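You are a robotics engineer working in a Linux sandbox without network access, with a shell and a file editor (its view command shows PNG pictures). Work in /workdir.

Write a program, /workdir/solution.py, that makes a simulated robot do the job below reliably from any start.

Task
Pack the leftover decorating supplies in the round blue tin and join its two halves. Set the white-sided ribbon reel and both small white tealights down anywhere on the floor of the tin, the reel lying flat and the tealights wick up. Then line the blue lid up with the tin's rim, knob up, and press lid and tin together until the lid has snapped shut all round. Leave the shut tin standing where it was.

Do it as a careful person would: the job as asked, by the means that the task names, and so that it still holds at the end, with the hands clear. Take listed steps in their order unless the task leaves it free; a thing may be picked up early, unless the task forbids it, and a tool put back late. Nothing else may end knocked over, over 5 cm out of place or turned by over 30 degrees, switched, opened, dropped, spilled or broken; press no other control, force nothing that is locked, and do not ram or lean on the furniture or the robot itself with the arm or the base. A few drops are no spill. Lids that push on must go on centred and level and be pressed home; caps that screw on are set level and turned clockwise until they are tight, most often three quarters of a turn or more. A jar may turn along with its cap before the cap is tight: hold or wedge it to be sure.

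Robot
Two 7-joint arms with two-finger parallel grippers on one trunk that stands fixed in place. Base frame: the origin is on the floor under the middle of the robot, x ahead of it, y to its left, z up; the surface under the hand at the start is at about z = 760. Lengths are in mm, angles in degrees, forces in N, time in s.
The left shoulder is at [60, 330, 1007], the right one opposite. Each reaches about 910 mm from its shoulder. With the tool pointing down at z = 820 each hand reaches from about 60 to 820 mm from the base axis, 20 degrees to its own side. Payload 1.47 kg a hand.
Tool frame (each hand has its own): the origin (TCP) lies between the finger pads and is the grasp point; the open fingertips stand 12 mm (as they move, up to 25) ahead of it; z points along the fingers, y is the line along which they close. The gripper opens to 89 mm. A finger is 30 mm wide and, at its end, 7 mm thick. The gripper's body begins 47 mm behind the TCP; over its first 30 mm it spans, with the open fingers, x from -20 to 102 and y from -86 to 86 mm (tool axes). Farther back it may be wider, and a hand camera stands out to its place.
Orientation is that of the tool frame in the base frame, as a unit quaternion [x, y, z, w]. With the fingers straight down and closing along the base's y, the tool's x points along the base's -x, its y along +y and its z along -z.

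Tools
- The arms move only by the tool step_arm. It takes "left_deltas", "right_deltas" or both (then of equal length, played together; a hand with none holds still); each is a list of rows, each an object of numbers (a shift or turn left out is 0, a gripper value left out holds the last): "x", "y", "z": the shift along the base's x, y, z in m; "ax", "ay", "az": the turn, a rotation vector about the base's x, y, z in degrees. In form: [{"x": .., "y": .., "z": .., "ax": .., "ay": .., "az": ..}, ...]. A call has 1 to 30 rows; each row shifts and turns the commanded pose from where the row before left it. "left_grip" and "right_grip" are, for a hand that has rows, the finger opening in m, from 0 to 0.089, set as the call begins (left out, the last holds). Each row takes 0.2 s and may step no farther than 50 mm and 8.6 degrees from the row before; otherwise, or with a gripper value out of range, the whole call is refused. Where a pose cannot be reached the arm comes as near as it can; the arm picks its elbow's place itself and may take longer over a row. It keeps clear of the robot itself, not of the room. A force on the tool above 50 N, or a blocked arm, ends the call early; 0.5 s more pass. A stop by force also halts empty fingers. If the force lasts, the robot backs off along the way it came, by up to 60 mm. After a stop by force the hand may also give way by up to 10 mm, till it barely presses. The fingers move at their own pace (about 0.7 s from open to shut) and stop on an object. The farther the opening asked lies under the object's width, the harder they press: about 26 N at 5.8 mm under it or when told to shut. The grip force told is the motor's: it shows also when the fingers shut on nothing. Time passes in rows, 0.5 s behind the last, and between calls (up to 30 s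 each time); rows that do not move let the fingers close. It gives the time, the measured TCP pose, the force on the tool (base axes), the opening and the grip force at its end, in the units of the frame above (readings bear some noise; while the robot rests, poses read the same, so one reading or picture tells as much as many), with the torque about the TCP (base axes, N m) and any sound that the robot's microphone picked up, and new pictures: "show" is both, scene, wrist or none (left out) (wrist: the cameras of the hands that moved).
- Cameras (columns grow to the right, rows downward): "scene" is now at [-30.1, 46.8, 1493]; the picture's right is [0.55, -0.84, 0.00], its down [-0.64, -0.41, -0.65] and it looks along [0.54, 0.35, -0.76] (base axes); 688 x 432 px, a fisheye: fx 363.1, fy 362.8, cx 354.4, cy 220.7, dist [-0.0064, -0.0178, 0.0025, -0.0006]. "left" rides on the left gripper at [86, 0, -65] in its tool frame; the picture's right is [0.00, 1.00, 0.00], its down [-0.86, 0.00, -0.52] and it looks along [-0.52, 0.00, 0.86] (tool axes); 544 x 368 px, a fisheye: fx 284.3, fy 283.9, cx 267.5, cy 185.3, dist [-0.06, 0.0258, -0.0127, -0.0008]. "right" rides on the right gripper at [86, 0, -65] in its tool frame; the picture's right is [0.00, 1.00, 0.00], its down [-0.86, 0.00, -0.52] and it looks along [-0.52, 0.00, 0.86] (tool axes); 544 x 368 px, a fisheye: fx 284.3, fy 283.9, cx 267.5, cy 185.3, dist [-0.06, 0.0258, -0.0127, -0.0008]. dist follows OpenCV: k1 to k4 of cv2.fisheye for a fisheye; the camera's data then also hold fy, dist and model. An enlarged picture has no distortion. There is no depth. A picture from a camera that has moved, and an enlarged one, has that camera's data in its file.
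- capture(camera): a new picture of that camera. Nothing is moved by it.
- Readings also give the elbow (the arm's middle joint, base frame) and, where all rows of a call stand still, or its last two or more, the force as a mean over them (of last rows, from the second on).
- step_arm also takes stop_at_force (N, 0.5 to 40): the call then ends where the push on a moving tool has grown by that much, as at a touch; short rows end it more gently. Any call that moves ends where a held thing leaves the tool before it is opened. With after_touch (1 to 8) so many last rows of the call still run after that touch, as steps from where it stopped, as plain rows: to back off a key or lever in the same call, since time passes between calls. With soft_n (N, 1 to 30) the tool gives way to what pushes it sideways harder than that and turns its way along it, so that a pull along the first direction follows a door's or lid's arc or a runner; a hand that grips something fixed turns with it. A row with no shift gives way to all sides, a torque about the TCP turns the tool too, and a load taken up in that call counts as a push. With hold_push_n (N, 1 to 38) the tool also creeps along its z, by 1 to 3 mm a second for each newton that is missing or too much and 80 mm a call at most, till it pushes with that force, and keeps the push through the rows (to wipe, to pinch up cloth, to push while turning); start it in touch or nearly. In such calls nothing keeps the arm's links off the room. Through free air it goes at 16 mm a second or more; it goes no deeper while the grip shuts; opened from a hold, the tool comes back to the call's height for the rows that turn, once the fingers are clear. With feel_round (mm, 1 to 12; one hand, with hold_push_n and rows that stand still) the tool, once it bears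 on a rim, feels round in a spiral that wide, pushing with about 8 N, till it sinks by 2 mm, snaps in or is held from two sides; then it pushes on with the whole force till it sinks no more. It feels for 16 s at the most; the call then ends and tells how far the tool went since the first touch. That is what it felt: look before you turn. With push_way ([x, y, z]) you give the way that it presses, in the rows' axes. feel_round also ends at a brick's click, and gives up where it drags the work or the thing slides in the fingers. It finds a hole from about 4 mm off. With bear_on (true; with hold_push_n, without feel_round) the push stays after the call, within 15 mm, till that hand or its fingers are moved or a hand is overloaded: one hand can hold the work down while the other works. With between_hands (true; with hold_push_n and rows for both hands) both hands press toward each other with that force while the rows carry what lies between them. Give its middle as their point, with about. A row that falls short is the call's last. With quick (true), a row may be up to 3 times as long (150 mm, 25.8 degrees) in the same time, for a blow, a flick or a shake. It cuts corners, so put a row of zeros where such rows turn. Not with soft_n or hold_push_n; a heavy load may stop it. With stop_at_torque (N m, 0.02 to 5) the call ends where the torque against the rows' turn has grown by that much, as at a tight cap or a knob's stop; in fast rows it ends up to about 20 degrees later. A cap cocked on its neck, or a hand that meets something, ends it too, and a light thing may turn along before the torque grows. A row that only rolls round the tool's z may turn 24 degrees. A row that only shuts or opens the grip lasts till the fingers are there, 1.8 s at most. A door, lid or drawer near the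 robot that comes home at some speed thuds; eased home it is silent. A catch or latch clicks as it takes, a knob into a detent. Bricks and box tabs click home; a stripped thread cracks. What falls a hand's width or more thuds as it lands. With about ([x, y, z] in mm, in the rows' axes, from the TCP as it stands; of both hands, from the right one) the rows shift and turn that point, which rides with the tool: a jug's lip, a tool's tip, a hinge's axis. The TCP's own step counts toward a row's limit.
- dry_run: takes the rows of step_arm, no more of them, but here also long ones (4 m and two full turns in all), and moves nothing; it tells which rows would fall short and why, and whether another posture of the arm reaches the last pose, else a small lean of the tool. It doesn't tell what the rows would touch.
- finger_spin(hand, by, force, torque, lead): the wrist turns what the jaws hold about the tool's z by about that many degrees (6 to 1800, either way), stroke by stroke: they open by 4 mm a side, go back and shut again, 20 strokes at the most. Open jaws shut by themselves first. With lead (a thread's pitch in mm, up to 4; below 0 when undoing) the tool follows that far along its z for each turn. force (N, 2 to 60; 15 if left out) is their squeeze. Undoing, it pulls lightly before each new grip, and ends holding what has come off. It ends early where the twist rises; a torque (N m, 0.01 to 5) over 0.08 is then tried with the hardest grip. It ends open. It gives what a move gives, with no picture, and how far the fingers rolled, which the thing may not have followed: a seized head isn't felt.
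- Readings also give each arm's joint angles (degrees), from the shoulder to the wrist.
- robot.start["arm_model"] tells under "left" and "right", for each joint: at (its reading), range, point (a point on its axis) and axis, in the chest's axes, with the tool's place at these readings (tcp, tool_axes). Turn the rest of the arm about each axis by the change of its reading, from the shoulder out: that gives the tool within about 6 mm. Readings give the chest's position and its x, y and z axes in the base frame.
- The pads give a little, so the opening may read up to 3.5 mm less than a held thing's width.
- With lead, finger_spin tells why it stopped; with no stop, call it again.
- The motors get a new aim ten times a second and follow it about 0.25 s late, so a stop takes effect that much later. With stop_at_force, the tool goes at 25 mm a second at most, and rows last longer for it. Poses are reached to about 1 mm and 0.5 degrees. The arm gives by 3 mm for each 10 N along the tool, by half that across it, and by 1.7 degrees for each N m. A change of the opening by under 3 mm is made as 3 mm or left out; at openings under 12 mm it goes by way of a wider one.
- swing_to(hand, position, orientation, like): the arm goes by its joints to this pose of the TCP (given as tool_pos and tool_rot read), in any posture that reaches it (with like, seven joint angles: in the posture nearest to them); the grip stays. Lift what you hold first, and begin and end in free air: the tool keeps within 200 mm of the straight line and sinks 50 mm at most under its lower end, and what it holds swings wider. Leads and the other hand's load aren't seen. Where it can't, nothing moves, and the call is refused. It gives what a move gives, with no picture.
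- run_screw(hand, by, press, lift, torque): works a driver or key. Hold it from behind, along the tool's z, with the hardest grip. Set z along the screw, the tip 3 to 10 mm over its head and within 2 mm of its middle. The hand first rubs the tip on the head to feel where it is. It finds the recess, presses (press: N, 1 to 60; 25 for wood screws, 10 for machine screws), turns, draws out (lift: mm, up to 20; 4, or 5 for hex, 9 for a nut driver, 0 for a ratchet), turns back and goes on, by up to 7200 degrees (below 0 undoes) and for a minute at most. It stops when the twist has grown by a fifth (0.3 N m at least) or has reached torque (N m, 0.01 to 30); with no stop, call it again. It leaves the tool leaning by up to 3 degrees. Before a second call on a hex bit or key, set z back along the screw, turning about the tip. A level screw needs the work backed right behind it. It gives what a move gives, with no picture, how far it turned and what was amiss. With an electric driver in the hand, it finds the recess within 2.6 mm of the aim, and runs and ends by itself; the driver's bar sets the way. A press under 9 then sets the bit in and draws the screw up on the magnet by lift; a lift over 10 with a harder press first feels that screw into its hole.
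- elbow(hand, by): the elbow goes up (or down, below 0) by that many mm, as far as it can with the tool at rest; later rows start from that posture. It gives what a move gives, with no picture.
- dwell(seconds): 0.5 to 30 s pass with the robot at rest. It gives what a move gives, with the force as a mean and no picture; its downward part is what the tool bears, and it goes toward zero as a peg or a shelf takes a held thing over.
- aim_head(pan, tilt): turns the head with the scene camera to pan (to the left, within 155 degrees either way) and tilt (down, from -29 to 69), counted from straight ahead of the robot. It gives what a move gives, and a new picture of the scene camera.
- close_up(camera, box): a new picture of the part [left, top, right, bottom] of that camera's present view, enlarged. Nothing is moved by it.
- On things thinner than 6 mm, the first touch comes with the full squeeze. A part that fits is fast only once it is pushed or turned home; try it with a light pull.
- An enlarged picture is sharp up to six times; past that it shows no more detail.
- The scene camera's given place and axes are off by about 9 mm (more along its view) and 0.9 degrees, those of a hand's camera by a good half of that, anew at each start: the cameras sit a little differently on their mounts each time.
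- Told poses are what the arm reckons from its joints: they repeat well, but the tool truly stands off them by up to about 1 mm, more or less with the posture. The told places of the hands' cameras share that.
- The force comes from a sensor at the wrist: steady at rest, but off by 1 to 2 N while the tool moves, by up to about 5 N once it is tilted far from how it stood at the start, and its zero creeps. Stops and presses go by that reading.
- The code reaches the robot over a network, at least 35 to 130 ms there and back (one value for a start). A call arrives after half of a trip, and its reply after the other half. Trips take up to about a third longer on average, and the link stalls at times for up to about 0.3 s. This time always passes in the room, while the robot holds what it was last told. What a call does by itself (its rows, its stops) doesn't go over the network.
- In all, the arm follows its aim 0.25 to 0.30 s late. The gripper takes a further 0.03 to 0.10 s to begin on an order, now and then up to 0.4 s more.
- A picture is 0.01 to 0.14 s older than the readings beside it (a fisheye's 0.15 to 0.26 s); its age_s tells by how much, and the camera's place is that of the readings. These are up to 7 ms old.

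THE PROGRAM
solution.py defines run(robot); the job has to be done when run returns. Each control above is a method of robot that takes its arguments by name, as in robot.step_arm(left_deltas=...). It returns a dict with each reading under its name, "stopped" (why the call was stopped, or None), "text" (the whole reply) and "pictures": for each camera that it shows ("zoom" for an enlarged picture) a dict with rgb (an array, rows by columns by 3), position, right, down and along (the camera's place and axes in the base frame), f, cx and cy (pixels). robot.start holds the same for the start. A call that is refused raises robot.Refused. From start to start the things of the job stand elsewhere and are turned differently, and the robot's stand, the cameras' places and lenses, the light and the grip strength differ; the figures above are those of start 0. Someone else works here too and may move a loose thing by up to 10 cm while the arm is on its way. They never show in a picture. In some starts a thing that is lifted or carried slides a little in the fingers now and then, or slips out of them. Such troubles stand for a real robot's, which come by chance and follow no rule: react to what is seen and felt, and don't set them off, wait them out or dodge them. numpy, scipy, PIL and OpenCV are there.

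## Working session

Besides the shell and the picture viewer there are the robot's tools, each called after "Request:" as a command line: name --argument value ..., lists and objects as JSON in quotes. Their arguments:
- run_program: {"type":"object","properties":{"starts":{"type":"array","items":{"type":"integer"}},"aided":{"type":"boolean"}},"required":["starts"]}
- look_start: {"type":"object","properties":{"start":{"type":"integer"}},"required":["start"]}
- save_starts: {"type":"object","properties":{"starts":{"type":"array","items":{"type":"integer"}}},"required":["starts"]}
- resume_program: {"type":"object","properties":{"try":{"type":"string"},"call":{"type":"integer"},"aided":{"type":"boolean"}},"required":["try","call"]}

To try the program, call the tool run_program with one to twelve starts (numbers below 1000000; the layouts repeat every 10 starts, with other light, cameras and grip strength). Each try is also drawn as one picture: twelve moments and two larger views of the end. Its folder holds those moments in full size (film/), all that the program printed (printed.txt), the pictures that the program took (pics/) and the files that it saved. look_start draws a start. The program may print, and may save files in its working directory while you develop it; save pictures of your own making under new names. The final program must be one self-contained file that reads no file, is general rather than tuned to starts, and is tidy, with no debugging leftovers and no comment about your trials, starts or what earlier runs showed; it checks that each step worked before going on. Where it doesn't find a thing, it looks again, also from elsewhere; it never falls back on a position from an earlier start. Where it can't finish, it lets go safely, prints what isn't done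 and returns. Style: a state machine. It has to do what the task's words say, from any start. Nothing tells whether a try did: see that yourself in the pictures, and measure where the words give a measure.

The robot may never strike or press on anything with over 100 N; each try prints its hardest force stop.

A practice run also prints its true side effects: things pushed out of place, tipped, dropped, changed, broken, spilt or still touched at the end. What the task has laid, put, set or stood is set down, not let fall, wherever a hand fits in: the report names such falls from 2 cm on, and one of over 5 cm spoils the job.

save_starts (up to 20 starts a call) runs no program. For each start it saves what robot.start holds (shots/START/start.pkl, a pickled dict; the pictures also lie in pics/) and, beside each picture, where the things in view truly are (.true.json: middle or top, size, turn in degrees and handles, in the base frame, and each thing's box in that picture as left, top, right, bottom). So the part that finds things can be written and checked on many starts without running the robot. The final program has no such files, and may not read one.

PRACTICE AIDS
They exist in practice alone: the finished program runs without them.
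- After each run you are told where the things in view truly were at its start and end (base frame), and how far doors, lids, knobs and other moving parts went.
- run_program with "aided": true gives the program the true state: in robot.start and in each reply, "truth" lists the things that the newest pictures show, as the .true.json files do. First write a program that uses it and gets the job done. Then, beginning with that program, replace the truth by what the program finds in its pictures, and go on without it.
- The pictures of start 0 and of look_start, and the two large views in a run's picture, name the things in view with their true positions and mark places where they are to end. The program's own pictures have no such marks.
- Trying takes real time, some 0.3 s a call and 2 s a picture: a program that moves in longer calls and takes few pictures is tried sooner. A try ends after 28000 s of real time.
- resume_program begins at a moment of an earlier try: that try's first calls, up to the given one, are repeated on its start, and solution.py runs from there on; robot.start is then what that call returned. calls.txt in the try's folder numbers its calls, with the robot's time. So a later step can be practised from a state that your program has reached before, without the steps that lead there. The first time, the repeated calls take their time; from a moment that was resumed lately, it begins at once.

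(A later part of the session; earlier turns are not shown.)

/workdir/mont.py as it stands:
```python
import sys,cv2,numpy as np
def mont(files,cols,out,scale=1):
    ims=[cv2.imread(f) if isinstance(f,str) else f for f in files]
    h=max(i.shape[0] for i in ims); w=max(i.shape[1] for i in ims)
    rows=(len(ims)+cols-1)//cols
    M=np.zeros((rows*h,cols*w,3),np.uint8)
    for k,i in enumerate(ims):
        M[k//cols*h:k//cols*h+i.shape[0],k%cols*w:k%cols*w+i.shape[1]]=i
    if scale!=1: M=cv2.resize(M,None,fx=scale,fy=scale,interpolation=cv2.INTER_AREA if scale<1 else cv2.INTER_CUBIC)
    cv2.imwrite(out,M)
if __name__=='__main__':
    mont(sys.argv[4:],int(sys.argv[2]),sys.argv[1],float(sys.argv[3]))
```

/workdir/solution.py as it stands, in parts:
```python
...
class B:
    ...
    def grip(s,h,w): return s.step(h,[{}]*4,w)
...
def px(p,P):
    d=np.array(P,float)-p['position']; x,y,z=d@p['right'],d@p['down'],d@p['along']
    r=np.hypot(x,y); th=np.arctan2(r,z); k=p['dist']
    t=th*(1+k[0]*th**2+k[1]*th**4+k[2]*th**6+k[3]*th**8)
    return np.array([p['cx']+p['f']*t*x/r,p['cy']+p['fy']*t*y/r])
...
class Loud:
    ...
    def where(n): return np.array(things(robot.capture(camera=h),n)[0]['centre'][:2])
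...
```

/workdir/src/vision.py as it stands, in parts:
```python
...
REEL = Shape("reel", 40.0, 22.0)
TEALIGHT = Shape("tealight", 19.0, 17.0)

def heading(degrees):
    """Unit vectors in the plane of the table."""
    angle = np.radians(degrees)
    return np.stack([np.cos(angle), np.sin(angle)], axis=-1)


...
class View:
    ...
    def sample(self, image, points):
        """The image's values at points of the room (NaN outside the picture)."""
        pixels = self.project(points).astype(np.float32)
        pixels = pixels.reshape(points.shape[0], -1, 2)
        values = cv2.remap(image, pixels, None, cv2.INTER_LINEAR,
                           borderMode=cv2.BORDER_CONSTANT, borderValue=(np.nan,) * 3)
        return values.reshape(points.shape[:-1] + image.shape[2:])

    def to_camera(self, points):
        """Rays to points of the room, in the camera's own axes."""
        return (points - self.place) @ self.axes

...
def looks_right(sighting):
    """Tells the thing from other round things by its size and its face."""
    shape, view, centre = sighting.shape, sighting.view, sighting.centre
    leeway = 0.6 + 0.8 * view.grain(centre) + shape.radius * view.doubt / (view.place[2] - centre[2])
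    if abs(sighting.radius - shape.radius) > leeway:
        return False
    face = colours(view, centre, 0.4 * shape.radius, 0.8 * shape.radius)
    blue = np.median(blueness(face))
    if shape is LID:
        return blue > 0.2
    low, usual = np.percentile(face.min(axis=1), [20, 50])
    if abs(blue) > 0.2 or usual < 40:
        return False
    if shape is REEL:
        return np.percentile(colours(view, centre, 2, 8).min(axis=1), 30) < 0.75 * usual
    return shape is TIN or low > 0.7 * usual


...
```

```bash
cd /workdir && cat > src/a_vision.py <<'E'
"""Packs a ribbon reel and two tealights into a round tin and presses the tin's lid shut.

Lengths are in mm, angles in degrees and forces in N, all in the robot's base frame.
"""
from collections import namedtuple
from dataclasses import dataclass

import cv2
import numpy as np
from scipy.ndimage import gaussian_filter1d
from scipy.optimize import least_squares
from scipy.spatial import cKDTree
from scipy.spatial.transform import Rotation

TABLE = 760.0
TIN_FLOOR = TABLE + 4.0
TIN_RIM = TABLE + 50.0
LID_SEAT = TABLE + 37.0  # the lid's lower edge while it rests on the rim

# The fingers come down `opening` wide and close toward `squeeze` with their tips `tips` over the
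# thing's foot; they then read `width`, give or take `slack`.
Grip = namedtuple("Grip", "opening squeeze width slack tips")
Shape = namedtuple("Shape", "name radius height grip")
TIN = Shape("tin", 83.0, 50.0, None)
LID = Shape("lid", 84.5, 15.3, Grip(45.0, 0.0, 21.0, 5.0, 21.0))
REEL = Shape("reel", 40.0, 22.0, Grip(89.0, 62.0, 64.0, 8.0, 1.7))
TEALIGHT = Shape("tealight", 19.0, 17.0, Grip(50.0, 31.0, 38.0, 4.0, 3.0))


class Trouble(Exception):
    """A step did not work out."""


# ---------------------------------------------------------------- geometry

def heading(degrees):
    """Unit vectors in the plane of the table."""
    angle = np.radians(degrees)
    return np.stack([np.cos(angle), np.sin(angle)], axis=-1)


def at_height(xy, z):
    xy = np.asarray(xy, float)[..., :2]
    return np.concatenate([xy, np.broadcast_to(z, xy.shape[:-1])[..., None]], axis=-1)


def apart(a, b):
    """The level distance between points."""
    return np.linalg.norm(np.asarray(a)[..., :2] - np.asarray(b)[..., :2], axis=-1)


def circle(centre, radius, step=5.0):
    return at_height(centre[:2] + radius * heading(np.arange(0, 360, step)), centre[2])


def plan_grid(middle, half, step):
    line = np.arange(-half, half + step / 2, step)
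    return np.stack(np.meshgrid(middle[0] + line, middle[1] + line, indexing="ij"), axis=-1)


# ---------------------------------------------------------------- seeing

class View:
    """A picture with its camera's pose, corrected by the camera's mounting error where that is known."""

    def __init__(self, picture, mount=None):
        self.rgb = picture["rgb"].astype(np.float32)
        self.white = self.rgb.min(axis=2)
        self.blue = np.ascontiguousarray(self.rgb[..., 2])
        self.focal = np.array([picture["f"], picture.get("fy", picture["f"])])
        self.middle = np.array([picture["cx"], picture["cy"]])
        self.dist = picture.get("dist")
        self.told_place = np.array(picture["position"], float)
        axes = np.column_stack([picture["right"], picture["down"], picture["along"]])
        self.told_axes = Rotation.from_matrix(axes).as_matrix()
        self.doubt = 20.0 if mount is None else 4.0
        self.remount(np.zeros(6) if mount is None else mount)

    def remount(self, mount):
        self.place = self.told_place + self.told_axes @ mount[:3]
        self.axes = self.told_axes @ Rotation.from_rotvec(mount[3:], degrees=True).as_matrix()

    def bend(self, angle):
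        if self.dist is None:
            return np.tan(np.minimum(angle, 1.5))
        k, square = self.dist, angle * angle
        return angle * (1 + square * (k[0] + square * (k[1] + square * (k[2] + square * k[3]))))

    def rays(self, points):
        """Rays to points of the room, in the camera's own axes."""
        return (points - self.place) @ self.axes

    def project(self, points):
        rays = self.rays(points)
        off = np.hypot(rays[..., 0], rays[..., 1]) + 1e-9
        angle = np.arctan2(off, rays[..., 2])
        pixels = self.middle + self.focal * rays[..., :2] * (self.bend(angle) / off)[..., None]
        return np.where((angle < 1.3)[..., None], pixels, -1000.0)

    def sample(self, image, points):
        """The image's values at points of the room (NaN outside the picture)."""
        pixels = self.project(points).astype(np.float32).reshape(len(points), -1, 2)
        values = cv2.remap(image, pixels, None, cv2.INTER_LINEAR,
                           borderMode=cv2.BORDER_CONSTANT, borderValue=(np.nan,) * 3)
        return values.reshape(points.shape[:-1] + image.shape[2:])

    def on_plane(self, rays, z):
        rays = rays @ self.axes.T
        return self.place + rays * ((z - self.place[2]) / rays[..., 2])[..., None]

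    def grain(self, point):
        """The size of a pixel at a point of the room."""
        return np.linalg.norm(point - self.place) / self.focal[0]


@dataclass
class Sighting:
    """A round outline fitted in one picture; `support` is the share of it that was seen."""
    shape: Shape
    view: View
    centre: np.ndarray
    radius: float
    support: float
    rays: np.ndarray


def trace_edge(view, image, ring, outward, reach, either_way):
    """How far outward of each point of a ring the image darkens (or changes) most, and by how much."""
    grain = view.grain(ring.mean(axis=0))
    offsets = np.arange(-reach - 2 * grain, reach + 2 * grain, grain / 4)
    profile = view.sample(image, ring[:, None] + offsets[:, None] * outward[:, None])
    fall = np.nan_to_num(-4 * gaussian_filter1d(profile, 2.5, axis=1, order=1, mode="nearest"))
    if either_way:
        fall = np.abs(fall)
    peak = (fall[:, 1:-1] >= fall[:, :-2]) & (fall[:, 1:-1] > fall[:, 2:]) & (np.abs(offsets[1:-1]) <= reach)
    index = 1 + np.argmax(np.where(peak, fall[:, 1:-1], -1), axis=1)
    rows = np.arange(len(ring))
    before, top, after = (fall[rows, index + k] for k in (-1, 0, 1))
    shift = np.clip(0.5 * (before - after) / np.minimum(before - 2 * top + after, -1e-6), -0.5, 0.5)
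    return offsets[index] + shift * grain / 4, np.where(peak[rows, index - 1], top, 0)


def fit_outline(view, shape, centre, reach, pale_ground=False):
    """Fits the round top edge of a level thing near `centre`; of the lid, its whole outline."""
    centre, radius = np.array(centre, float), shape.radius
    out = heading(np.arange(0, 360, 3.0 if radius > 50 else 5.0))
    image = view.blue if shape is LID else view.white
    grain = view.grain(centre)
    design = np.column_stack([out, np.ones(len(out))])
    for window in (reach + grain, 2.5 * grain, 1.5 * grain):
        ring = at_height(centre[:2] + radius * out, centre[2])
        if shape is LID:
            ring[((view.place - ring)[:, :2] * out).sum(axis=1) > 0, 2] -= shape.height
        offset, contrast = trace_edge(view, image, ring, at_height(out, 0.0), window, pale_ground)
        seen = contrast > 2.0
        if seen.sum() < 12:
            return None
        step = np.zeros(3)
        for scale in np.geomspace(window, 0.5 * grain, 8):
            weight = seen / (1 + ((offset - design @ step) / scale) ** 2) ** 2
            normal = design.T @ (design * weight[:, None]) + np.diag([1e-3, 1e-3, 0.5])
            step = np.linalg.solve(normal, design.T @ (weight * offset) + [0, 0, 0.5 * (shape.radius - radius)])
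        good = seen & (np.abs(offset - design @ step) < (1.2 if pale_ground else 0.7) * grain + 0.1)
        centre[:2] += step[:2]
        radius += step[2]
    edge = ring + at_height(out * offset[:, None], 0.0)
    return Sighting(shape, view, centre, radius, good.mean(), view.rays(edge[good]))


def colours(view, centre, inner, outer):
    """The colours on a level band round `centre`."""
    points = np.stack([circle(centre, radius, 10.0) for radius in np.linspace(inner, outer, 6)])
    values = view.sample(view.rgb, points).reshape(-1, 3)
    values = values[~np.isnan(values[:, 0])]
    return values if len(values) else np.zeros((1, 3))


def blueness(rgb):
    return (rgb[..., 2] - rgb[..., 0]) / (rgb[..., 2] + rgb[..., 0] + 20)


def looks_right(sighting):
    """Tells the thing from other round things by its size and its face."""
    shape, view, centre = sighting.shape, sighting.view, sighting.centre
    leeway = 0.6 + 0.8 * view.grain(centre) + shape.radius * view.doubt / (view.place[2] - centre[2])
    if abs(sighting.radius - shape.radius) > leeway:
        return False
    face = colours(view, centre, 0.4 * shape.radius, 0.8 * shape.radius)
    blue = np.median(blueness(face))
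    if shape is LID:
        return blue > 0.2
    dim, usual = np.percentile(face.min(axis=1), [20, 50])
    if abs(blue) > 0.2 or usual < 40:
        return False
    if shape is REEL:
        return np.percentile(colours(view, centre, 2, 11).min(axis=1), 20) < 0.8 * usual
    return shape is TIN or dim > 0.6 * usual


def ring_scores(image, radius):
    """How well the edges of a plan image lie along a ring of that many cells round each cell."""
    along, across = (np.nan_to_num(slope) for slope in np.gradient(cv2.GaussianBlur(image, (5, 5), 1.0)))
    edges = (along + 1j * across) ** 2 / (along ** 2 + across ** 2 + 2.0)
    offsets = plan_grid((0, 0), np.ceil(radius + 3), 1.0) @ [1, 1j]
    ring = np.exp(-0.5 * (np.abs(offsets) - radius) ** 2)
    kernel = ring / ring.sum() * np.exp(2j * np.angle(offsets))
    return sum(cv2.filter2D(part(edges), -1, part(kernel), borderType=cv2.BORDER_CONSTANT)
               for part in (np.real, np.imag))


def find(view, shape, middle, half, foot=TABLE, support=0.6, pale_ground=False):
    """All things of a shape that stand at height `foot` in a square round `middle`, best first."""
    top = foot + shape.height
    step = 1.0 if shape is TEALIGHT else 2.0
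    grid = plan_grid(middle, half + shape.radius + 6, step)
    image = view.sample(blueness(view.rgb) * 150 if shape is LID else view.white, at_height(grid, top))
    spread = shape.radius * view.doubt / (view.place[2] - top)
    changes = step * 2 * np.arange(-(spread // (2 * step)), spread // (2 * step) + 1)
    score = np.max([ring_scores(image, (shape.radius + change) / step) for change in changes], axis=0)
    score[np.abs(grid - middle[:2]).max(axis=-1) > half] = 0
    found = []
    for _ in range(12):
        best = np.unravel_index(np.argmax(score), score.shape)
        if score[best] < 0.4 * support:
            break
        score[apart(grid, grid[best]) < 0.5 * shape.radius] = 0
        sighting = fit_outline(view, shape, at_height(grid[best], top), 2 + spread, pale_ground)
        if (sighting and sighting.support >= support and looks_right(sighting)
                and all(apart(sighting.centre, other.centre) > shape.radius for other in found)):
            found.append(sighting)
    return sorted(found, key=lambda sighting: -sighting.support)


def fit_mount(sightings):
    """A hand camera's mounting error from several sightings of the tin's rim, and the misfit that is left."""
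    def misfits(unknown):
        parts = []
        for sighting in sightings:
            sighting.view.remount(unknown[:6])
            edge = sighting.view.on_plane(sighting.rays, TIN_RIM)
            parts.append((apart(edge, unknown[6:]) - TIN.radius) / np.sqrt(len(edge)))
        return np.concatenate(parts)

    guess = np.concatenate([np.zeros(6), sightings[-1].centre[:2]])
    usual = np.repeat([6.0, 0.4], 3)
    best = least_squares(lambda unknown: np.concatenate([misfits(unknown) / 0.25, unknown[:6] / usual]), guess).x
    return best[:6], np.linalg.norm(misfits(best)) / np.sqrt(len(sightings))


def raised_points(views, middle):
    """Points of whatever stands up from the table round `middle`, by matching edges between the views."""
    def blur(image, sigma):
        return cv2.GaussianBlur(image, (0, 0), sigma)

    def edges(view):
        light = np.log(view.rgb + 15)
        light = np.dstack([light.mean(axis=2), 1.5 * (light[..., 0] - light[..., 2])])
        return blur(light, 0.8) - blur(light, 3.0)

    images = [edges(view) for view in views]
    levels = TABLE + np.arange(0, 125, 2.5)
    grid = at_height(plan_grid(middle, 140, 1.4), TABLE + 40)
    clouds = []
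    for view, image in zip(views, images):
        own, rays = view.sample(image, grid), view.rays(grid)
        costs = []
        for level in levels:
            points = view.on_plane(rays, level)
            unlike = [blur(np.abs(other.sample(seen, points) - own).sum(axis=-1), 1.5)
                      for other, seen in zip(views, images) if other is not view]
            costs.append(np.sort(np.nan_to_num(unlike, nan=1.0), axis=0)[:2].mean(axis=0))
        costs = np.array(costs)
        best, least = costs.argmin(axis=0), costs.min(axis=0)
        strength = blur(np.abs(own).sum(axis=-1), 1.5)
        sure = (least < 0.55 * costs[:2].min(axis=0)) & (least < 0.65 * strength) & (strength > 0.035)
        sure &= (best > 2) & (best < len(levels) - 1)
        clouds.append(view.on_plane(rays[sure], levels[best[sure]]))
    points = np.concatenate(clouds)
    votes = sum(cKDTree(cloud).query(points, distance_upper_bound=3.0)[0] < 3.0 for cloud in clouds)
    return 2.0 * np.unique(np.round(points[votes >= 2] / 2.0), axis=0)
E
cat > src/b_arm.py <<'E'


# ---------------------------------------------------------------- moving
# A pose is [x, y, z, yaw, roll, pitch] of the TCP; with all angles at zero the fingers point down and
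# the hand's camera is on the robot's side.

DOWN = Rotation.from_quat([0, 1, 0, 0])
EASY_TURN = 20.0  # of the hand against the line from its shoulder, clear of the last joint's stop
TRAVEL = 930.0  # a height of the TCP at which the hand is clear of the things of the job
TOUCH = 3.0


def orientation(pose):
    tilt = Rotation.from_rotvec([pose[4], pose[5], 0], degrees=True)
    return Rotation.from_euler("z", pose[3], degrees=True) * tilt * DOWN


def backed(pose, distance):
    """The pose drawn back along the fingers."""
    return pose - np.concatenate([orientation(pose).apply([0, 0, distance]), np.zeros(3)])


def shifted(pose, x=0.0, y=0.0, z=0.0):
    return pose + [x, y, z, 0, 0, 0]


def tips_ahead(opening):
    """How far the fingertips, which swing on links, stand ahead of the TCP."""
    return np.sqrt(55.0 ** 2 - (opening / 2 - 9) ** 2) - 29.9


def grip_pose(shape, foot, yaw, pitch=0.0):
    """The pose in which the hand holds a thing whose underside is at `foot`."""
    tips = foot[2] + shape.grip.tips + 15 * abs(np.sin(np.radians(pitch)))
    return backed(np.array([foot[0], foot[1], tips, yaw, 0.0, pitch]), tips_ahead(shape.grip.width))


def clearance(pose, opening, obstacles):
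    """The least gap between obstacle points and the hand as it comes along its fingers to a pose."""
    half, tips = opening / 2, tips_ahead(opening)
    boxes = np.array([[-15, 15, half + 7, 25], [-9, 9, half + 13, tips - 8], [-15, 15, half + 30, tips - 46],
                      [-20, 30, 86, -47], [0, 112, 25, -55], [-60, 115, 86, -77]])
    back, front, side, end = boxes.T[:, :, None]
    x, y, z = orientation(pose).inv().apply(obstacles - pose[:3]).T
    gaps = np.array([np.maximum(back - x, x - front), np.abs(y) - side, z - end])
    return (np.linalg.norm(np.maximum(gaps, 0), axis=0) + np.minimum(gaps.max(axis=0), 0)).min()


class Arm:
    """One arm with its gripper and camera."""

    def __init__(self, robot, side):
        self.robot, self.side = robot, side
        self.sign = 1 if side == "left" else -1
        self.shoulder = np.array([60.0, 330.0 * self.sign, 1007.0])
        self.mount = None
        self.parked = False
        self.held = None
        self.sounds = []
        self.note(robot.start)

    def note(self, reply):
        place = np.array(reply[f"{self.side}_tool_pos"], float)
        turned = Rotation.from_quat(reply[f"{self.side}_tool_rot"]) * DOWN.inv()
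        yaw = 2 * np.degrees(np.arctan2(*turned.as_quat()[2:]))
        middle = self.yaw(place, 100.0)
        yaw = middle + (yaw - middle + 180) % 360 - 180
        tilt = (Rotation.from_euler("z", -yaw, degrees=True) * turned).as_rotvec(degrees=True)
        self.pose = np.array([*place, yaw, *tilt[:2]])
        self.width = reply[f"{self.side}_grip_width"]
        self.grip_force = reply[f"{self.side}_grip_force"]
        self.sounds += [sound for sound in ("snap", "pop") if sound in str(reply.get("heard"))]

    def bearing(self, point):
        return np.degrees(np.arctan2(point[1] - self.shoulder[1], point[0] - self.shoulder[0]))

    def yaw(self, point, turn=EASY_TURN):
        return self.bearing(point) + self.sign * turn

    def over(self, point, z, turn=EASY_TURN):
        return np.array([point[0], point[1], z, self.yaw(point, turn), 0.0, 0.0])

    def reaches(self, pose):
        axis = orientation(pose).apply([0, 0, 1])
        span = pose[:3] - 247 * axis - self.shoulder
        along = span @ axis
        return np.hypot(along, np.linalg.norm(span - along * axis) - 76) < 640

    def grips(self, shape):
        return self.grip_force > 2.5 and abs(self.width - shape.grip.width) < shape.grip.slack

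    def play(self, rows, opening=None, **options):
        """One call of the arm; raises Trouble if what the hand held is gone."""
        options[f"{self.side}_deltas"] = rows
        if opening is not None:
            options[f"{self.side}_grip"] = opening / 1000
        reply = self.robot.step_arm(**options)
        self.note(reply)
        if self.held and "left the tool" in (reply["stopped"] or ""):
            self.note(self.robot.dwell(seconds=0.8))
        if self.held and not self.grips(self.held):
            lost, self.held = self.held, None
            raise Trouble(f"the {lost.name} slipped out of the fingers")
        return reply

    def glide(self, goal, step, **options):
        """Goes straight to a pose; tells whether a force stopped the hand on the way."""
        self.parked = False
        for _ in range(12):
            way = goal - self.pose
            count = int(np.ceil(max(np.linalg.norm(way[:3]) / step, np.linalg.norm(way[3:]) / 7, 1e-3)))
            poses = np.linspace(self.pose, goal, count + 1)[:31]
            rows = [dict(zip(("x", "y", "z", "ax", "ay", "az"), map(float, (
                *(after - before)[:3] / 1000,
                *(orientation(after) * orientation(before).inv()).as_rotvec(degrees=True)))))
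                for before, after in zip(poses, poses[1:])]
            stopped = self.play(rows, **options)["stopped"]
            if stopped and "left the tool" not in stopped:
                return True
            if not stopped and count <= 30:
                return False
        raise Trouble(f"the {self.side} arm keeps stopping")

    def move(self, goal, step=35.0, within=2.5, **options):
        """Goes to a pose through free air and checks that it got there."""
        for _ in range(5):
            if self.glide(goal, step, **options):
                raise Trouble(f"the {self.side} arm was stopped on its way")
            error = goal - self.pose
            if np.linalg.norm(error[:3]) < within and np.linalg.norm(error[3:]) < 1.5:
                return
        if np.linalg.norm(error[:3]) > 3.0:
            raise Trouble(f"the {self.side} arm does not reach {goal[:3].round()}")

    def feel(self, goal, step=2.0):
        """Goes slowly toward a pose; tells whether the hand touched something on the way."""
        return self.glide(goal, step, stop_at_force=TOUCH)

    def set_fingers(self, opening):
        self.play([{}] * 4, opening)

    def grasp(self, shape):
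        self.set_fingers(shape.grip.squeeze)
        self.play([{}] * 2)
        if not self.grips(shape):
            raise Trouble(f"the fingers did not get hold of the {shape.name}")
        self.held = shape

    def release(self):
        shape, self.held = self.held, None
        self.set_fingers(shape.grip.opening)
        self.play([{}])

    def rise(self, z=TRAVEL):
        """Draws the hand back along its fingers, as far toward that height as the arm reaches."""
        for distance in np.arange(z - self.pose[2], 3.0, -10.0):
            if self.reaches(backed(self.pose, distance)):
                self.glide(backed(self.pose, distance), 20.0)
                return

    def look(self):
        return View(self.play([{}], show="wrist")["pictures"][self.side], self.mount)

    def park(self):
        """Takes the hand aside, in the posture that leaves its last joint free to turn."""
        if not self.parked:
            self.rise()
            home = self.over((330.0, 420.0 * self.sign), 1000.0)
            self.note(self.robot.swing_to(hand=self.side, position=home[:3].tolist(),
                                          orientation=orientation(home).as_quat().tolist(),
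                                          like=[-18, -35, 0, 130, 0, 85, -160]))
            self.parked = True
E
cat > src/c_job.py <<'E'


# ---------------------------------------------------------------- planning

WORK_AREA = np.array([520.0, 0.0]), 620.0
LOOKOUTS = ((430.0, 230.0), (520.0, 40.0), (590.0, 330.0), (400.0, 500.0), (280.0, 170.0))
ENTRY = 110.0  # how far back from a grasp the hand lines up
FAR_AWAY = np.zeros((1, 3))


def outline_points(sightings):
    """Obstacle points for things that were seen."""
    rings = [circle(seen.centre, seen.shape.radius * share, 6.0) for seen in sightings
             for share in ((1.0,) if seen.shape is TIN else (0.3, 0.65, 1.0))]
    return np.concatenate([FAR_AWAY, *rings])


def plan_grasp(arm, shape, foot, obstacles, blocked):
    """The pose for gripping a thing that keeps the hand farthest from the things round it."""
    def merit(pose):
        gap = clearance(pose, shape.grip.opening, obstacles)
        tried = sum(abs((pose[3] - yaw + 90) % 180 - 90) < 20 for yaw in blocked)
        return min(gap, 15.0) - 0.015 * abs(pose[3] - arm.yaw(foot)) - 0.4 * abs(pose[5]) - 15 * tried

    pitches = (0.0,) if shape is LID else (0.0, -8.0, 8.0, -15.0, 15.0)
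    poses = [grip_pose(shape, foot, arm.yaw(foot, turn), pitch)
             for turn in np.arange(EASY_TURN, 201.0, 6.0) for pitch in pitches]
    poses = [pose for pose in poses if arm.reaches(pose) and arm.reaches(backed(pose, ENTRY))]
    if not poses:
        raise Trouble(f"the {shape.name} is out of reach")
    return max(poses, key=merit)


def plan_spot(arm, shape, pitch, tin, contents):
    """The foot and the yaw for setting a thing down in the tin, leaving room for what is still to come."""
    obstacles = outline_points([tin, *contents])
    turns = np.arange(EASY_TURN, 200.0, 15.0)
    distances = (27.0,) if shape is REEL and not contents else np.arange(0, TIN.radius - shape.radius - 4, 6.0)
    feet = np.concatenate([circle(at_height(tin.centre, TIN_FLOOR), distance, 10.0) for distance in distances])
    room = TIN.radius - 1 - shape.radius - apart(feet, tin.centre)
    for other in contents:
        room = np.minimum(room, apart(feet, other.centre) - shape.radius - other.shape.radius)
    feet, room = feet[room > 1], room[room > 1]
    if not len(feet):
        raise Trouble(f"there is no room for the {shape.name} in the tin")
    gaps = np.array([[clearance(grip_pose(shape, foot, arm.yaw(foot, turn), pitch), shape.grip.opening, obstacles)
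                      for turn in turns] for foot in feet])
    merits = np.minimum(gaps, room[:, None]) - 0.01 * turns
    merit = merits.max(axis=1)
    if shape is TEALIGHT and not any(other.shape is TEALIGHT for other in contents):
        between = (apart(feet[:, None], feet) - 2 * shape.radius) / 2
        merit = np.minimum(merit, np.minimum(merit, between).max(axis=1)) + 0.01 * merit
    best = np.argmax(merit)
    return feet[best], arm.yaw(feet[best], turns[np.argmax(merits[best])])


def carry_height(shape, start, end, obstacles):
    """The height of a carried thing's underside that clears the tin's rim and whatever is on the way."""
    way = np.linspace(start[:2], end[:2], 40)
    near = cKDTree(way).query(obstacles[:, :2])[0] < shape.radius + 20
    return obstacles[near, 2].max(initial=TIN_RIM) + 13


# ---------------------------------------------------------------- the job

class Job:
    """The state machine: each state is a method that returns the next state."""

    MOST_TROUBLES = 16

    def __init__(self, robot):
        self.robot = robot
        self.arms = [Arm(robot, "left"), Arm(robot, "right")]
        self.arm = self.arms[0]
        self.tin_place = None
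        self.tin = None
        self.tin_seen_by = None
        self.contents = []
        self.wanted = None
        self.target = None
        self.obstacles = FAR_AWAY
        self.taken_at = None
        self.misses = []
        self.blocked = []
        self.shut = False

    def run(self):
        state, troubles = self.find_tin, 0
        while state and troubles < self.MOST_TROUBLES:
            try:
                state = state()
            except (Trouble, self.robot.Refused) as trouble:
                print(f"{state.__name__}: {trouble}")
                troubles += 1
                state = self.recover
        self.finish()

    # States

    def find_tin(self):
        for arm in self.arms:
            arm.park()
        self.tin_place = self.search_for(TIN)
        self.use(self.nearer_arm(self.tin_place))
        return self.inspect

    def inspect(self):
        """Sees what the tin holds and picks the next thing: the reel, the tealights, the lid."""
        self.look_in_tin()
        packed = [thing.shape for thing in self.contents]
        self.wanted = REEL if REEL not in packed else TEALIGHT if packed.count(TEALIGHT) < 2 else LID
        return self.search

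    def search(self):
        guess = self.search_for(self.wanted)
        self.use(self.nearer_arm(guess))
        if self.tin_seen_by is not self.arm:
            self.look_in_tin()
        self.target = at_height(guess, TABLE)
        return self.survey

    def survey(self):
        """Finds the thing from above and maps what stands round it."""
        arm, shape = self.arm, self.wanted
        guess = self.target
        arm.move(self.survey_pose(guess, -10.0, 0.0), opening=89.0)
        found = self.outside_tin(find(arm.look(), shape, guess, 130.0, support=0.65))
        if not found:
            self.misses.append((shape, guess))
            raise Trouble(f"no {shape.name} is to be seen near {guess[:2].round()}")
        self.target = at_height(min((seen.centre for seen in found), key=lambda at: apart(at, guess)), TABLE)
        views = []
        for ahead, aside in ((-60.0, 0.0), (-20.0, 45.0), (20.0, 0.0), (-20.0, -45.0)):
            arm.move(self.survey_pose(self.target, ahead, aside))
            views.append(arm.look())
        if not find(views[-1], shape, self.target, 4.0, support=0.5):
            print(f"the {shape.name} has been moved")
            return self.survey
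        points = raised_points(views, self.target)
        own = (apart(points, self.target) < shape.radius + 9) & (points[:, 2] < TABLE + shape.height + 12)
        own |= apart(points, self.target) < shape.radius
        self.obstacles = np.concatenate([points[~own], outline_points([self.tin])])
        return self.pick

    def pick(self):
        arm, shape, foot = self.arm, self.wanted, self.target
        blocked = [yaw for place, yaw in self.blocked if apart(place, foot) < 10]
        pose = plan_grasp(arm, shape, foot, self.obstacles, blocked)
        arm.move(backed(pose, ENTRY), opening=shape.grip.opening)
        touched = arm.feel(backed(pose, 38.0), 5.0)
        if not touched:
            found = find(arm.look(), shape, foot, 6.0, support=0.5)
            if not found:
                print(f"the {shape.name} has been moved")
                arm.rise()
                return self.survey
            pose = shifted(pose, *(found[0].centre - foot)[:2])
            arm.move(backed(pose, 38.0), within=1.0)
            touched = arm.feel(pose) and np.linalg.norm((arm.pose - pose)[:3]) > 3.0
        if touched:
            self.blocked.append((foot, pose[3]))
            raise Trouble(f"the hand touched something on its way to the {shape.name}")
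        arm.grasp(shape)
        self.taken_at = arm.pose
        print(f"took the {shape.name} at {foot[:2].round()}")
        return self.line_up if shape is LID else self.set_down

    def set_down(self):
        arm, shape = self.arm, self.wanted
        pitch = self.taken_at[5]
        foot, yaw = plan_spot(arm, shape, pitch, self.tin, self.contents)
        pose = grip_pose(shape, foot, yaw, pitch)
        self.carry_over(pose, foot[2])
        if not find(arm.look(), TIN, self.tin_place, 4.0, support=0.3):
            raise Trouble("the tin is not where it was")
        if not (arm.feel(shifted(pose, z=10.0), 4.0) or arm.feel(shifted(pose, z=-6.0), 1.5)):
            raise Trouble(f"the {shape.name} found no floor")
        if arm.pose[2] > pose[2] + 12:
            raise Trouble(f"the {shape.name} met something above the tin's floor")
        arm.release()
        arm.rise(880.0)
        print(f"set the {shape.name} down at {foot[:2].round()}")
        return self.inspect

    def line_up(self):
        """Brings the lid over the tin and lowers it till it rests on the rim all round."""
        arm = self.arm
        seat = arm.over(self.tin_place, self.taken_at[2] + LID_SEAT - TABLE)
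        self.carry_over(seat, LID_SEAT)
        for _ in range(3):
            hover = shifted(seat, z=24.0)
            arm.move(hover, 10.0)
            view = arm.look()
            foot = LID_SEAT + arm.pose[2] - seat[2]
            found = find(view, LID, arm.pose, 12.0, foot, support=0.45)
            if not found:
                raise Trouble("the lid has shifted in the fingers")
            seat[:2] = (self.tin_place - found[0].centre + arm.pose[:3])[:2]
            arm.move(shifted(seat, z=17.0), 4.0, within=0.6)
            if arm.feel(shifted(seat, z=-6.0), 1.0) and arm.pose[2] < seat[2] + 2.5:
                return self.press
            print(f"the lid stopped {arm.pose[2] - seat[2]:.1f} mm over its seat")
        raise Trouble("the lid does not go onto the rim")

    def press(self):
        """Presses the lid home by its knob; the fingers open before they rise, so as not to pull on it."""
        arm = self.arm
        arm.play([{}] * 15, hold_push_n=22.0, soft_n=2.0)
        if arm.sounds[-1:] != ["snap"]:
            arm.play([{}] * 15, hold_push_n=36.0, soft_n=2.0)
        if arm.sounds[-1:] != ["snap"]:
            raise Trouble("the lid did not snap")
        arm.play([{}] * 10, hold_push_n=3.0, soft_n=2.0)
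        arm.release()
        arm.rise(880.0)
        return self.check

    def check(self):
        arm = self.arm
        arm.move(arm.over(self.tin_place, 880.0), opening=89.0)
        found = find(arm.look(), LID, self.tin_place, 8.0, LID_SEAT - 1)
        if arm.sounds[-1:] != ["snap"] or not found:
            raise Trouble("the lid is not shut")
        self.shut = True
        return None

    def recover(self):
        self.let_go()
        return self.inspect if self.tin_place is not None else self.find_tin

    # Steps that the states share

    def nearer_arm(self, point):
        return min(self.arms, key=lambda arm: apart(arm.shoulder, point))

    def use(self, arm):
        """Makes room for an arm to work."""
        for other in self.arms:
            if other is not arm:
                other.park()
        self.arm = arm

    def outside_tin(self, sightings):
        return [seen for seen in sightings
                if self.tin_place is None or apart(seen.centre, self.tin_place) > TIN.radius]

    def lookouts(self):
        """Views of the table from one place after another."""
        for arm in self.arms:
            arm.park()
        for pan in (0.0, 25.0, -25.0):
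            self.robot.aim_head(pan=pan, tilt=52.0)
            self.robot.dwell(seconds=0.5)
            yield View(self.robot.capture(camera="scene")["pictures"]["scene"])
        for x, y in LOOKOUTS:
            for arm in self.arms:
                self.use(arm)
                arm.move(arm.over((x, y * arm.sign), 1020.0), opening=89.0)
                yield arm.look()

    def search_for(self, shape):
        for view in self.lookouts():
            for seen in self.outside_tin(find(view, shape, *WORK_AREA, support=0.8 if shape is TEALIGHT else 0.6)):
                missed = sum(kind is shape and apart(place, seen.centre) < 40 for kind, place in self.misses)
                if missed < 2 and apart(self.nearer_arm(seen.centre).shoulder, seen.centre) < 830:
                    return seen.centre
        raise Trouble(f"no {shape.name} was found")

    def survey_pose(self, point, ahead, aside):
        arm = self.arm
        bearing = arm.bearing(point)
        distance = min(apart(arm.shoulder, point), 650.0) + ahead
        place = arm.shoulder[:2] + distance * heading(bearing) + aside * heading(bearing + 90)
        return np.array([*place, TRAVEL, arm.yaw(point), 0.0, 0.0])

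    def sight_tin(self, z, turn=EASY_TURN, aside=0.0):
        """Looks at the tin from above and notes its place."""
        arm = self.arm
        arm.move(arm.over(self.tin_place[:2] + [0.0, aside], z, turn), opening=89.0)
        found = find(arm.look(), TIN, self.tin_place, 130.0)
        if not found:
            self.tin_place = None
            raise Trouble("the tin is not to be seen")
        self.tin_place = found[0].centre
        return found[0]

    def calibrate(self):
        """Finds how the hand's camera really sits, from the tin's rim seen at several heights and turns."""
        arm = self.arm
        sightings = [self.sight_tin(*stand) for stand in
                     ((1000.0, 20.0, 60.0), (900.0, 190.0), (930.0, 105.0, -40.0), (875.0, 20.0))]
        mount, misfit = fit_mount(sightings)
        if misfit > 0.8:
            raise Trouble(f"the {arm.side} camera's views of the tin do not agree")
        arm.mount = mount

    def look_in_tin(self):
        arm = self.arm
        if arm.mount is None:
            self.calibrate()
        self.tin, self.tin_seen_by = self.sight_tin(875.0), arm
        self.contents = []
        for shape, most in ((REEL, 1), (TEALIGHT, 2)):
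            free = TIN.radius - shape.radius + 2
            found = find(self.tin.view, shape, self.tin_place, free, TIN_FLOOR, pale_ground=True)
            self.contents += [seen for seen in found if apart(seen.centre, self.tin_place) < free and all(
                apart(seen.centre, other.centre) > shape.radius + other.shape.radius - 4
                for other in self.contents)][:most]

    def carry_over(self, pose, foot):
        """Lifts the held thing and carries it to over a pose in which its underside is at height `foot`."""
        arm = self.arm
        height = carry_height(arm.held, self.target, pose, self.obstacles)
        arm.rise(self.taken_at[2] + height - TABLE)
        arm.move(shifted(pose, z=height - foot), 20.0, within=1.2)

    def let_go(self):
        """Puts what the hand still holds back where it came from, and draws the hand clear."""
        arm = self.arm
        if arm.held:
            height = carry_height(arm.held, self.target, arm.pose, self.obstacles)
            over = backed(self.taken_at, height - TABLE)
            arm.rise(over[2])
            arm.move(over, 20.0)
            if not arm.feel(backed(self.taken_at, 10.0), 4.0):
                arm.feel(backed(self.taken_at, -6.0), 1.5)
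            arm.release()
        elif self.wanted and arm.width < self.wanted.grip.opening - 3:
            arm.set_fingers(self.wanted.grip.opening)
        arm.rise()

    def finish(self):
        for step in (self.let_go, self.arms[0].park, self.arms[1].park):
            try:
                step()
            except (Trouble, self.robot.Refused) as trouble:
                print(f"{step.__name__}: {trouble}")
        if self.shut:
            print("Done: the reel and both tealights are in the tin, and its lid has snapped shut.")
            return
        packed = [thing.shape for thing in self.contents]
        print(f"Not done: {1 - packed.count(REEL)} reel and {2 - packed.count(TEALIGHT)} tealights "
              "are still to be packed, and the lid is not shut.")


def run(robot):
    Job(robot).run()
E
cat > build.sh <<'E'
cat src/a_vision.py src/b_arm.py src/c_job.py > solution.py && python -c "import solution" && wc -l solution.py
E
sh build.sh
```

```text
799 solution.py
```

Request:
run_program --starts '[0]'

```text
start 0: the program ran to its end; ended at 225 s after 127 calls; force stops 0; side effects: none; picture: runs/013_start0/film.png
truly, at the start (base frame, mm): ribbon reel middle [361.0, 430.0, 771.0], turned 94.0 degrees; craft tin top [495.0, 60.0, 764.0], turned -82.0 degrees; tealight middle [534.0, 462.0, 768.0], turned -170.0 degrees; tealight middle [598.0, -88.0, 768.0], turned -87.0 degrees; craft tin middle [495.0, 60.0, 785.0], turned -82.0 degrees; lid middle [460.0, -140.0, 777.0], turned -90.0 degrees; table tripod middle [664.0, -116.0, 827.0], turned 8.0 degrees; tripod leg middle [621.0, -59.0, 786.0], turned to -0.0 degrees (shut 0.0, open 62.0); tripod leg middle [637.0, -182.0, 786.0], turned to -0.0 degrees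 (shut 0.0, open 62.0); tripod leg middle [736.0, -106.0, 786.0], turned to -0.0 degrees (shut 0.0, open 62.0)
truly, at the end (base frame, mm): ribbon reel middle [522.0, 54.0, 775.0], turned -39.0 degrees; craft tin top [494.0, 58.0, 764.0], turned -82.0 degrees; tealight middle [534.0, 462.0, 768.0], turned -170.0 degrees; tealight middle [447.0, 50.0, 772.0], turned 69.0 degrees; craft tin middle [494.0, 58.0, 785.0], turned -82.0 degrees; polishing cloth middle [678.0, 483.0, 761.0], its own corners [[571.0, 580.0, 761.0], [579.0, 383.0, 761.0], [778.0, 390.0, 761.0], [770.0, 587.0, 761.0]], 100% lying open; lid middle [494.0, 58.0, 813.0], turned -74.0 degrees; tripod leg middle [637.0, -182.0, 786.0], turned to -0.0 degrees (shut 0.0, open 62.0); border sticker pack middle [681.0, -559.0, 765.0], turned -126.0 degrees
truly, parts that move: tripod leg turns from 0 (shut) to 62 (open) degrees: -0 at the start, -0 to -0 on the way, -0 at the end; tripod leg turns from 0 (shut) to 62 (open) degrees: -0 at the start, -0 to -0 on the way, -0 at the end; tripod leg turns from 0 (shut) to 62 (open) degrees: -0 at the start, -0 to -0 on the way, -0 at the end; tripod leg turns from 0 (shut) to 62 (open) degrees: -0 at the start, -0 to -0 on the way, -0 at the end
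took the reel at [361. 430.]
set the reel down at [522.  55.]
took the tealight at [598. -90.]
set the tealight down at [448.  50.]
took the lid at [ 460. -142.]
Done: the reel and both tealights are in the tin, and its lid has snapped shut.
```

View /workdir/runs/013_start0/film.png

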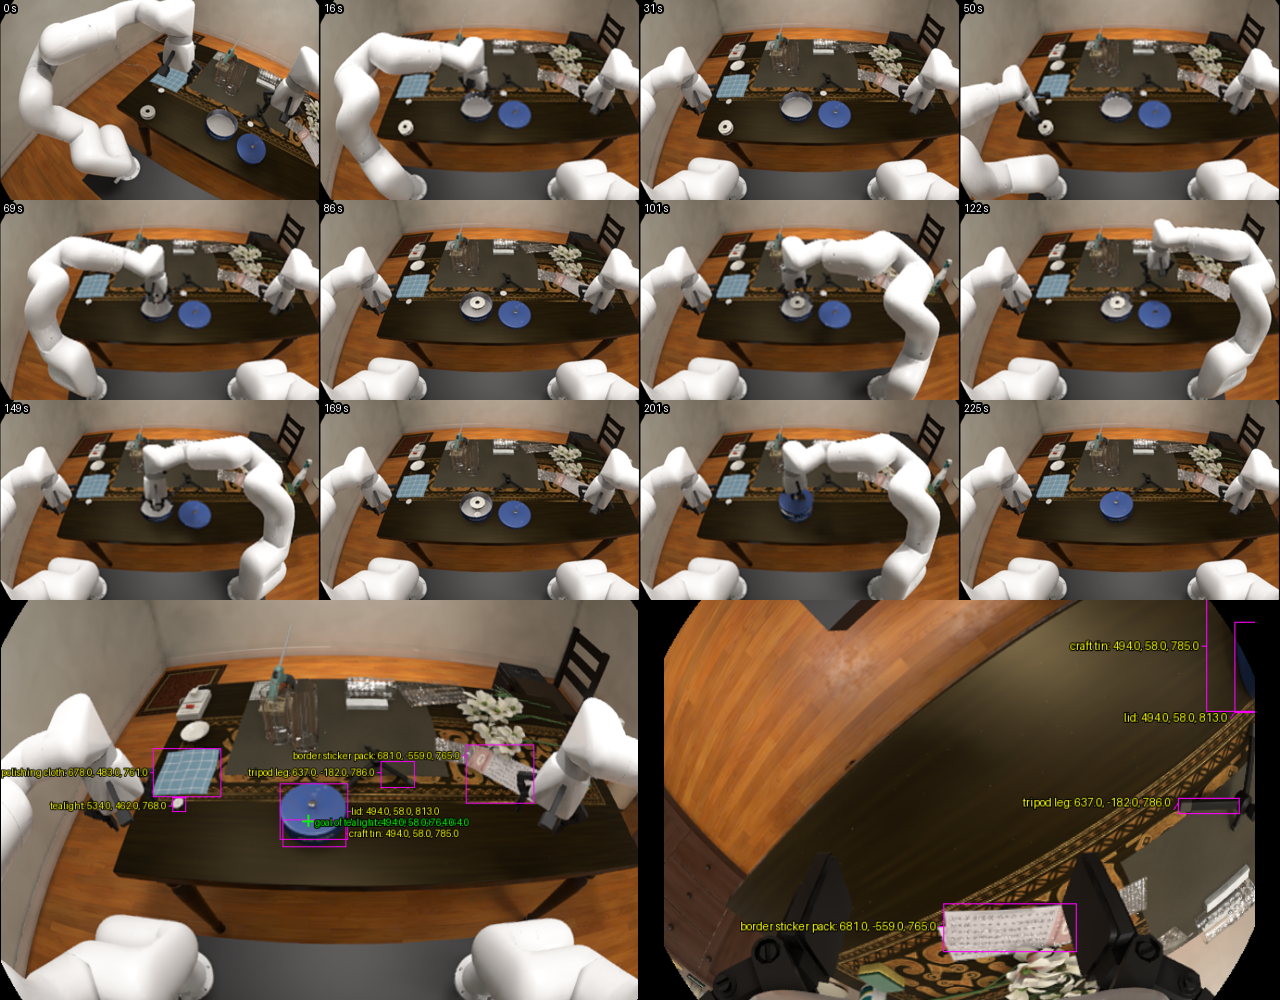

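```bash
cd /workdir && cat > rp.py <<'E'
import sys,glob,json,os,numpy as np,cv2
from solution import *
from mont import mont
def pic(path):
    p=json.load(open(path[:-4]+'.json')); p['rgb']=cv2.imread(path)[...,::-1].copy(); return p
def pics(run): return sorted(glob.glob(f'runs/{run}/pics/*.png'))
def mount(run,side):
    F=[f for f in pics(run) if side in f and '000_' not in f]
    for i in range(len(F)-3):
        P=[pic(f) for f in F[i:i+4]]
        if all(abs(p['position'][2]-65-z)<5 for p,z in zip(P,(1000,900,930,875))):
            c=np.array(P[3]['position'])+86*np.array([*P[3]['along'][:2],0])/np.hypot(*P[3]['along'][:2])
            S=[find(View(p),TIN,c,40)[0] for p in P]
            return fit_mount(S)[0]
def draw(s,im,scale=1,z=None):
    v=s.view
    for p in v.project(v.on_plane(s.rays,s.centre[2])): cv2.circle(im,tuple(((p+.5)*scale*16-8).astype(int)),14,(0,0,255),-1,cv2.LINE_AA,4)
def sheet(run,sel=None,cols=6,scale=.5,out='v/a.png'):
    ims=[]
    for f in pics(run):
        n=int(os.path.basename(f)[:3])
        if sel is None or n in sel:
            im=cv2.resize(cv2.imread(f),(544,368)); cv2.putText(im,os.path.basename(f)[:5],(5,30),0,1,(0,255,0),2); ims.append(im)
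    mont(ims,cols,out,scale)
if __name__=='__main__':
    a=sys.argv
    sel=eval(a[2]) if len(a)>2 else None
    sheet(a[1],sel,int(a[3]) if len(a)>3 else 6,float(a[4]) if len(a)>4 else .5)
E
python rp.py 013_start0 "range(1,999)" 7 .42
```

```text
(no output)
```

View /workdir/v/a.png

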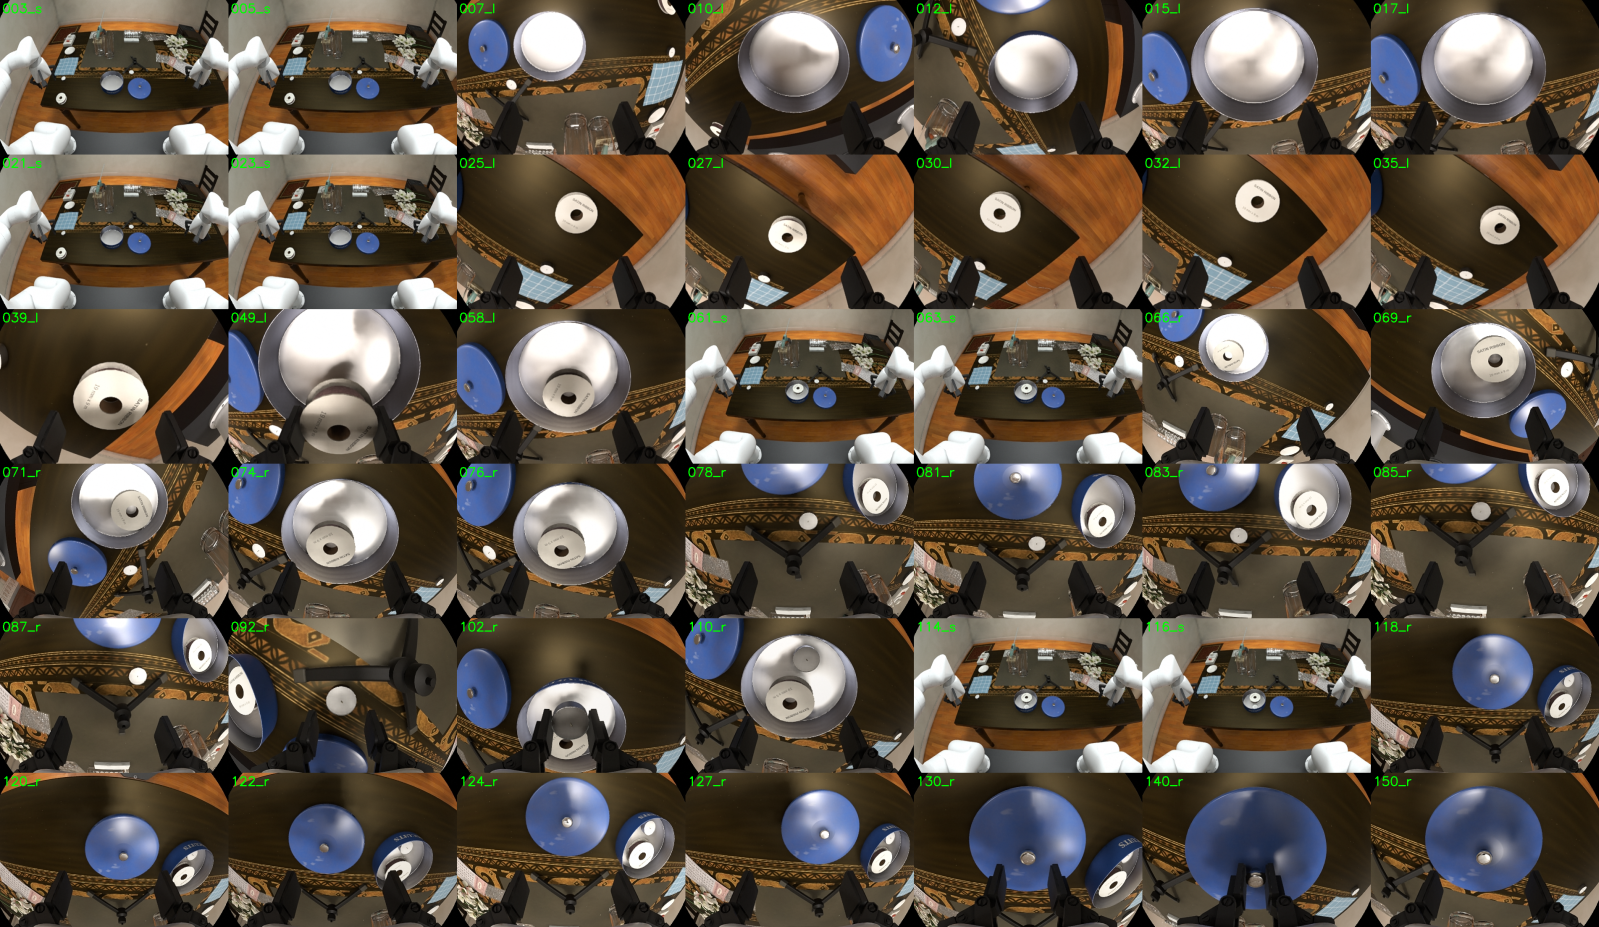

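```bash
cd /workdir && cat > t.py <<'E'
from rp import *
R='013_start0'; ims=[]
for n,side in ((17,'left'),(58,'left'),(76,'right'),(110,'right')):
    m=mount(R,side); v=View(pic(f'runs/{R}/pics/{n:03d}_{side}.png'),m)
    tin=find(v,TIN,np.array([495,60.]),30)[0]
    im=cv2.resize(v.rgb[...,::-1].astype(np.uint8),None,fx=2.5,fy=2.5,interpolation=cv2.INTER_CUBIC)
    for sh in (REEL,TEALIGHT):
        for s in find(v,sh,tin.centre,83-sh.radius+2,TIN_FLOOR,pale_ground=True):
            c=colours(v,s.centre,0,5).min(1); f=colours(v,s.centre,7,15).min(1)
            print(n,sh.name,s.centre.round(1),round(s.radius,1),round(s.support,2),c.min(),np.percentile(f,[5,50,95])); draw(s,im,2.5)
    ims.append(im[50:750,300:1050])
mont(ims[1:],3,'v/a.png',.7)
E
python t.py
```

```text
58 reel [523.2  54.9 786. ] 40.0 0.99 5.2246094 [  6.3125      88.76269531 190.37109375]
76 reel [523.   53.6 786. ] 40.0 0.97 3.1054688 [  5.83032227  89.67578125 189.70996094]
76 tealight [503.3  -0.8 781. ] 19.2 0.62 183.5625 [163.54101562 186.140625   204.890625  ]
110 reel [523.2  54.1 786. ] 40.0 1.0 1.5976562 [  7.15673828  96.47558594 179.48339844]
110 tealight [448.   51.4 781. ] 18.6 0.94 56.984375 [ 98.20800781 117.22460938 129.109375  ]
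110 tealight [5.068e+02 2.000e-01 7.810e+02] 19.0 0.65 169.625 [151.22021484 174.4140625  190.51953125]
```

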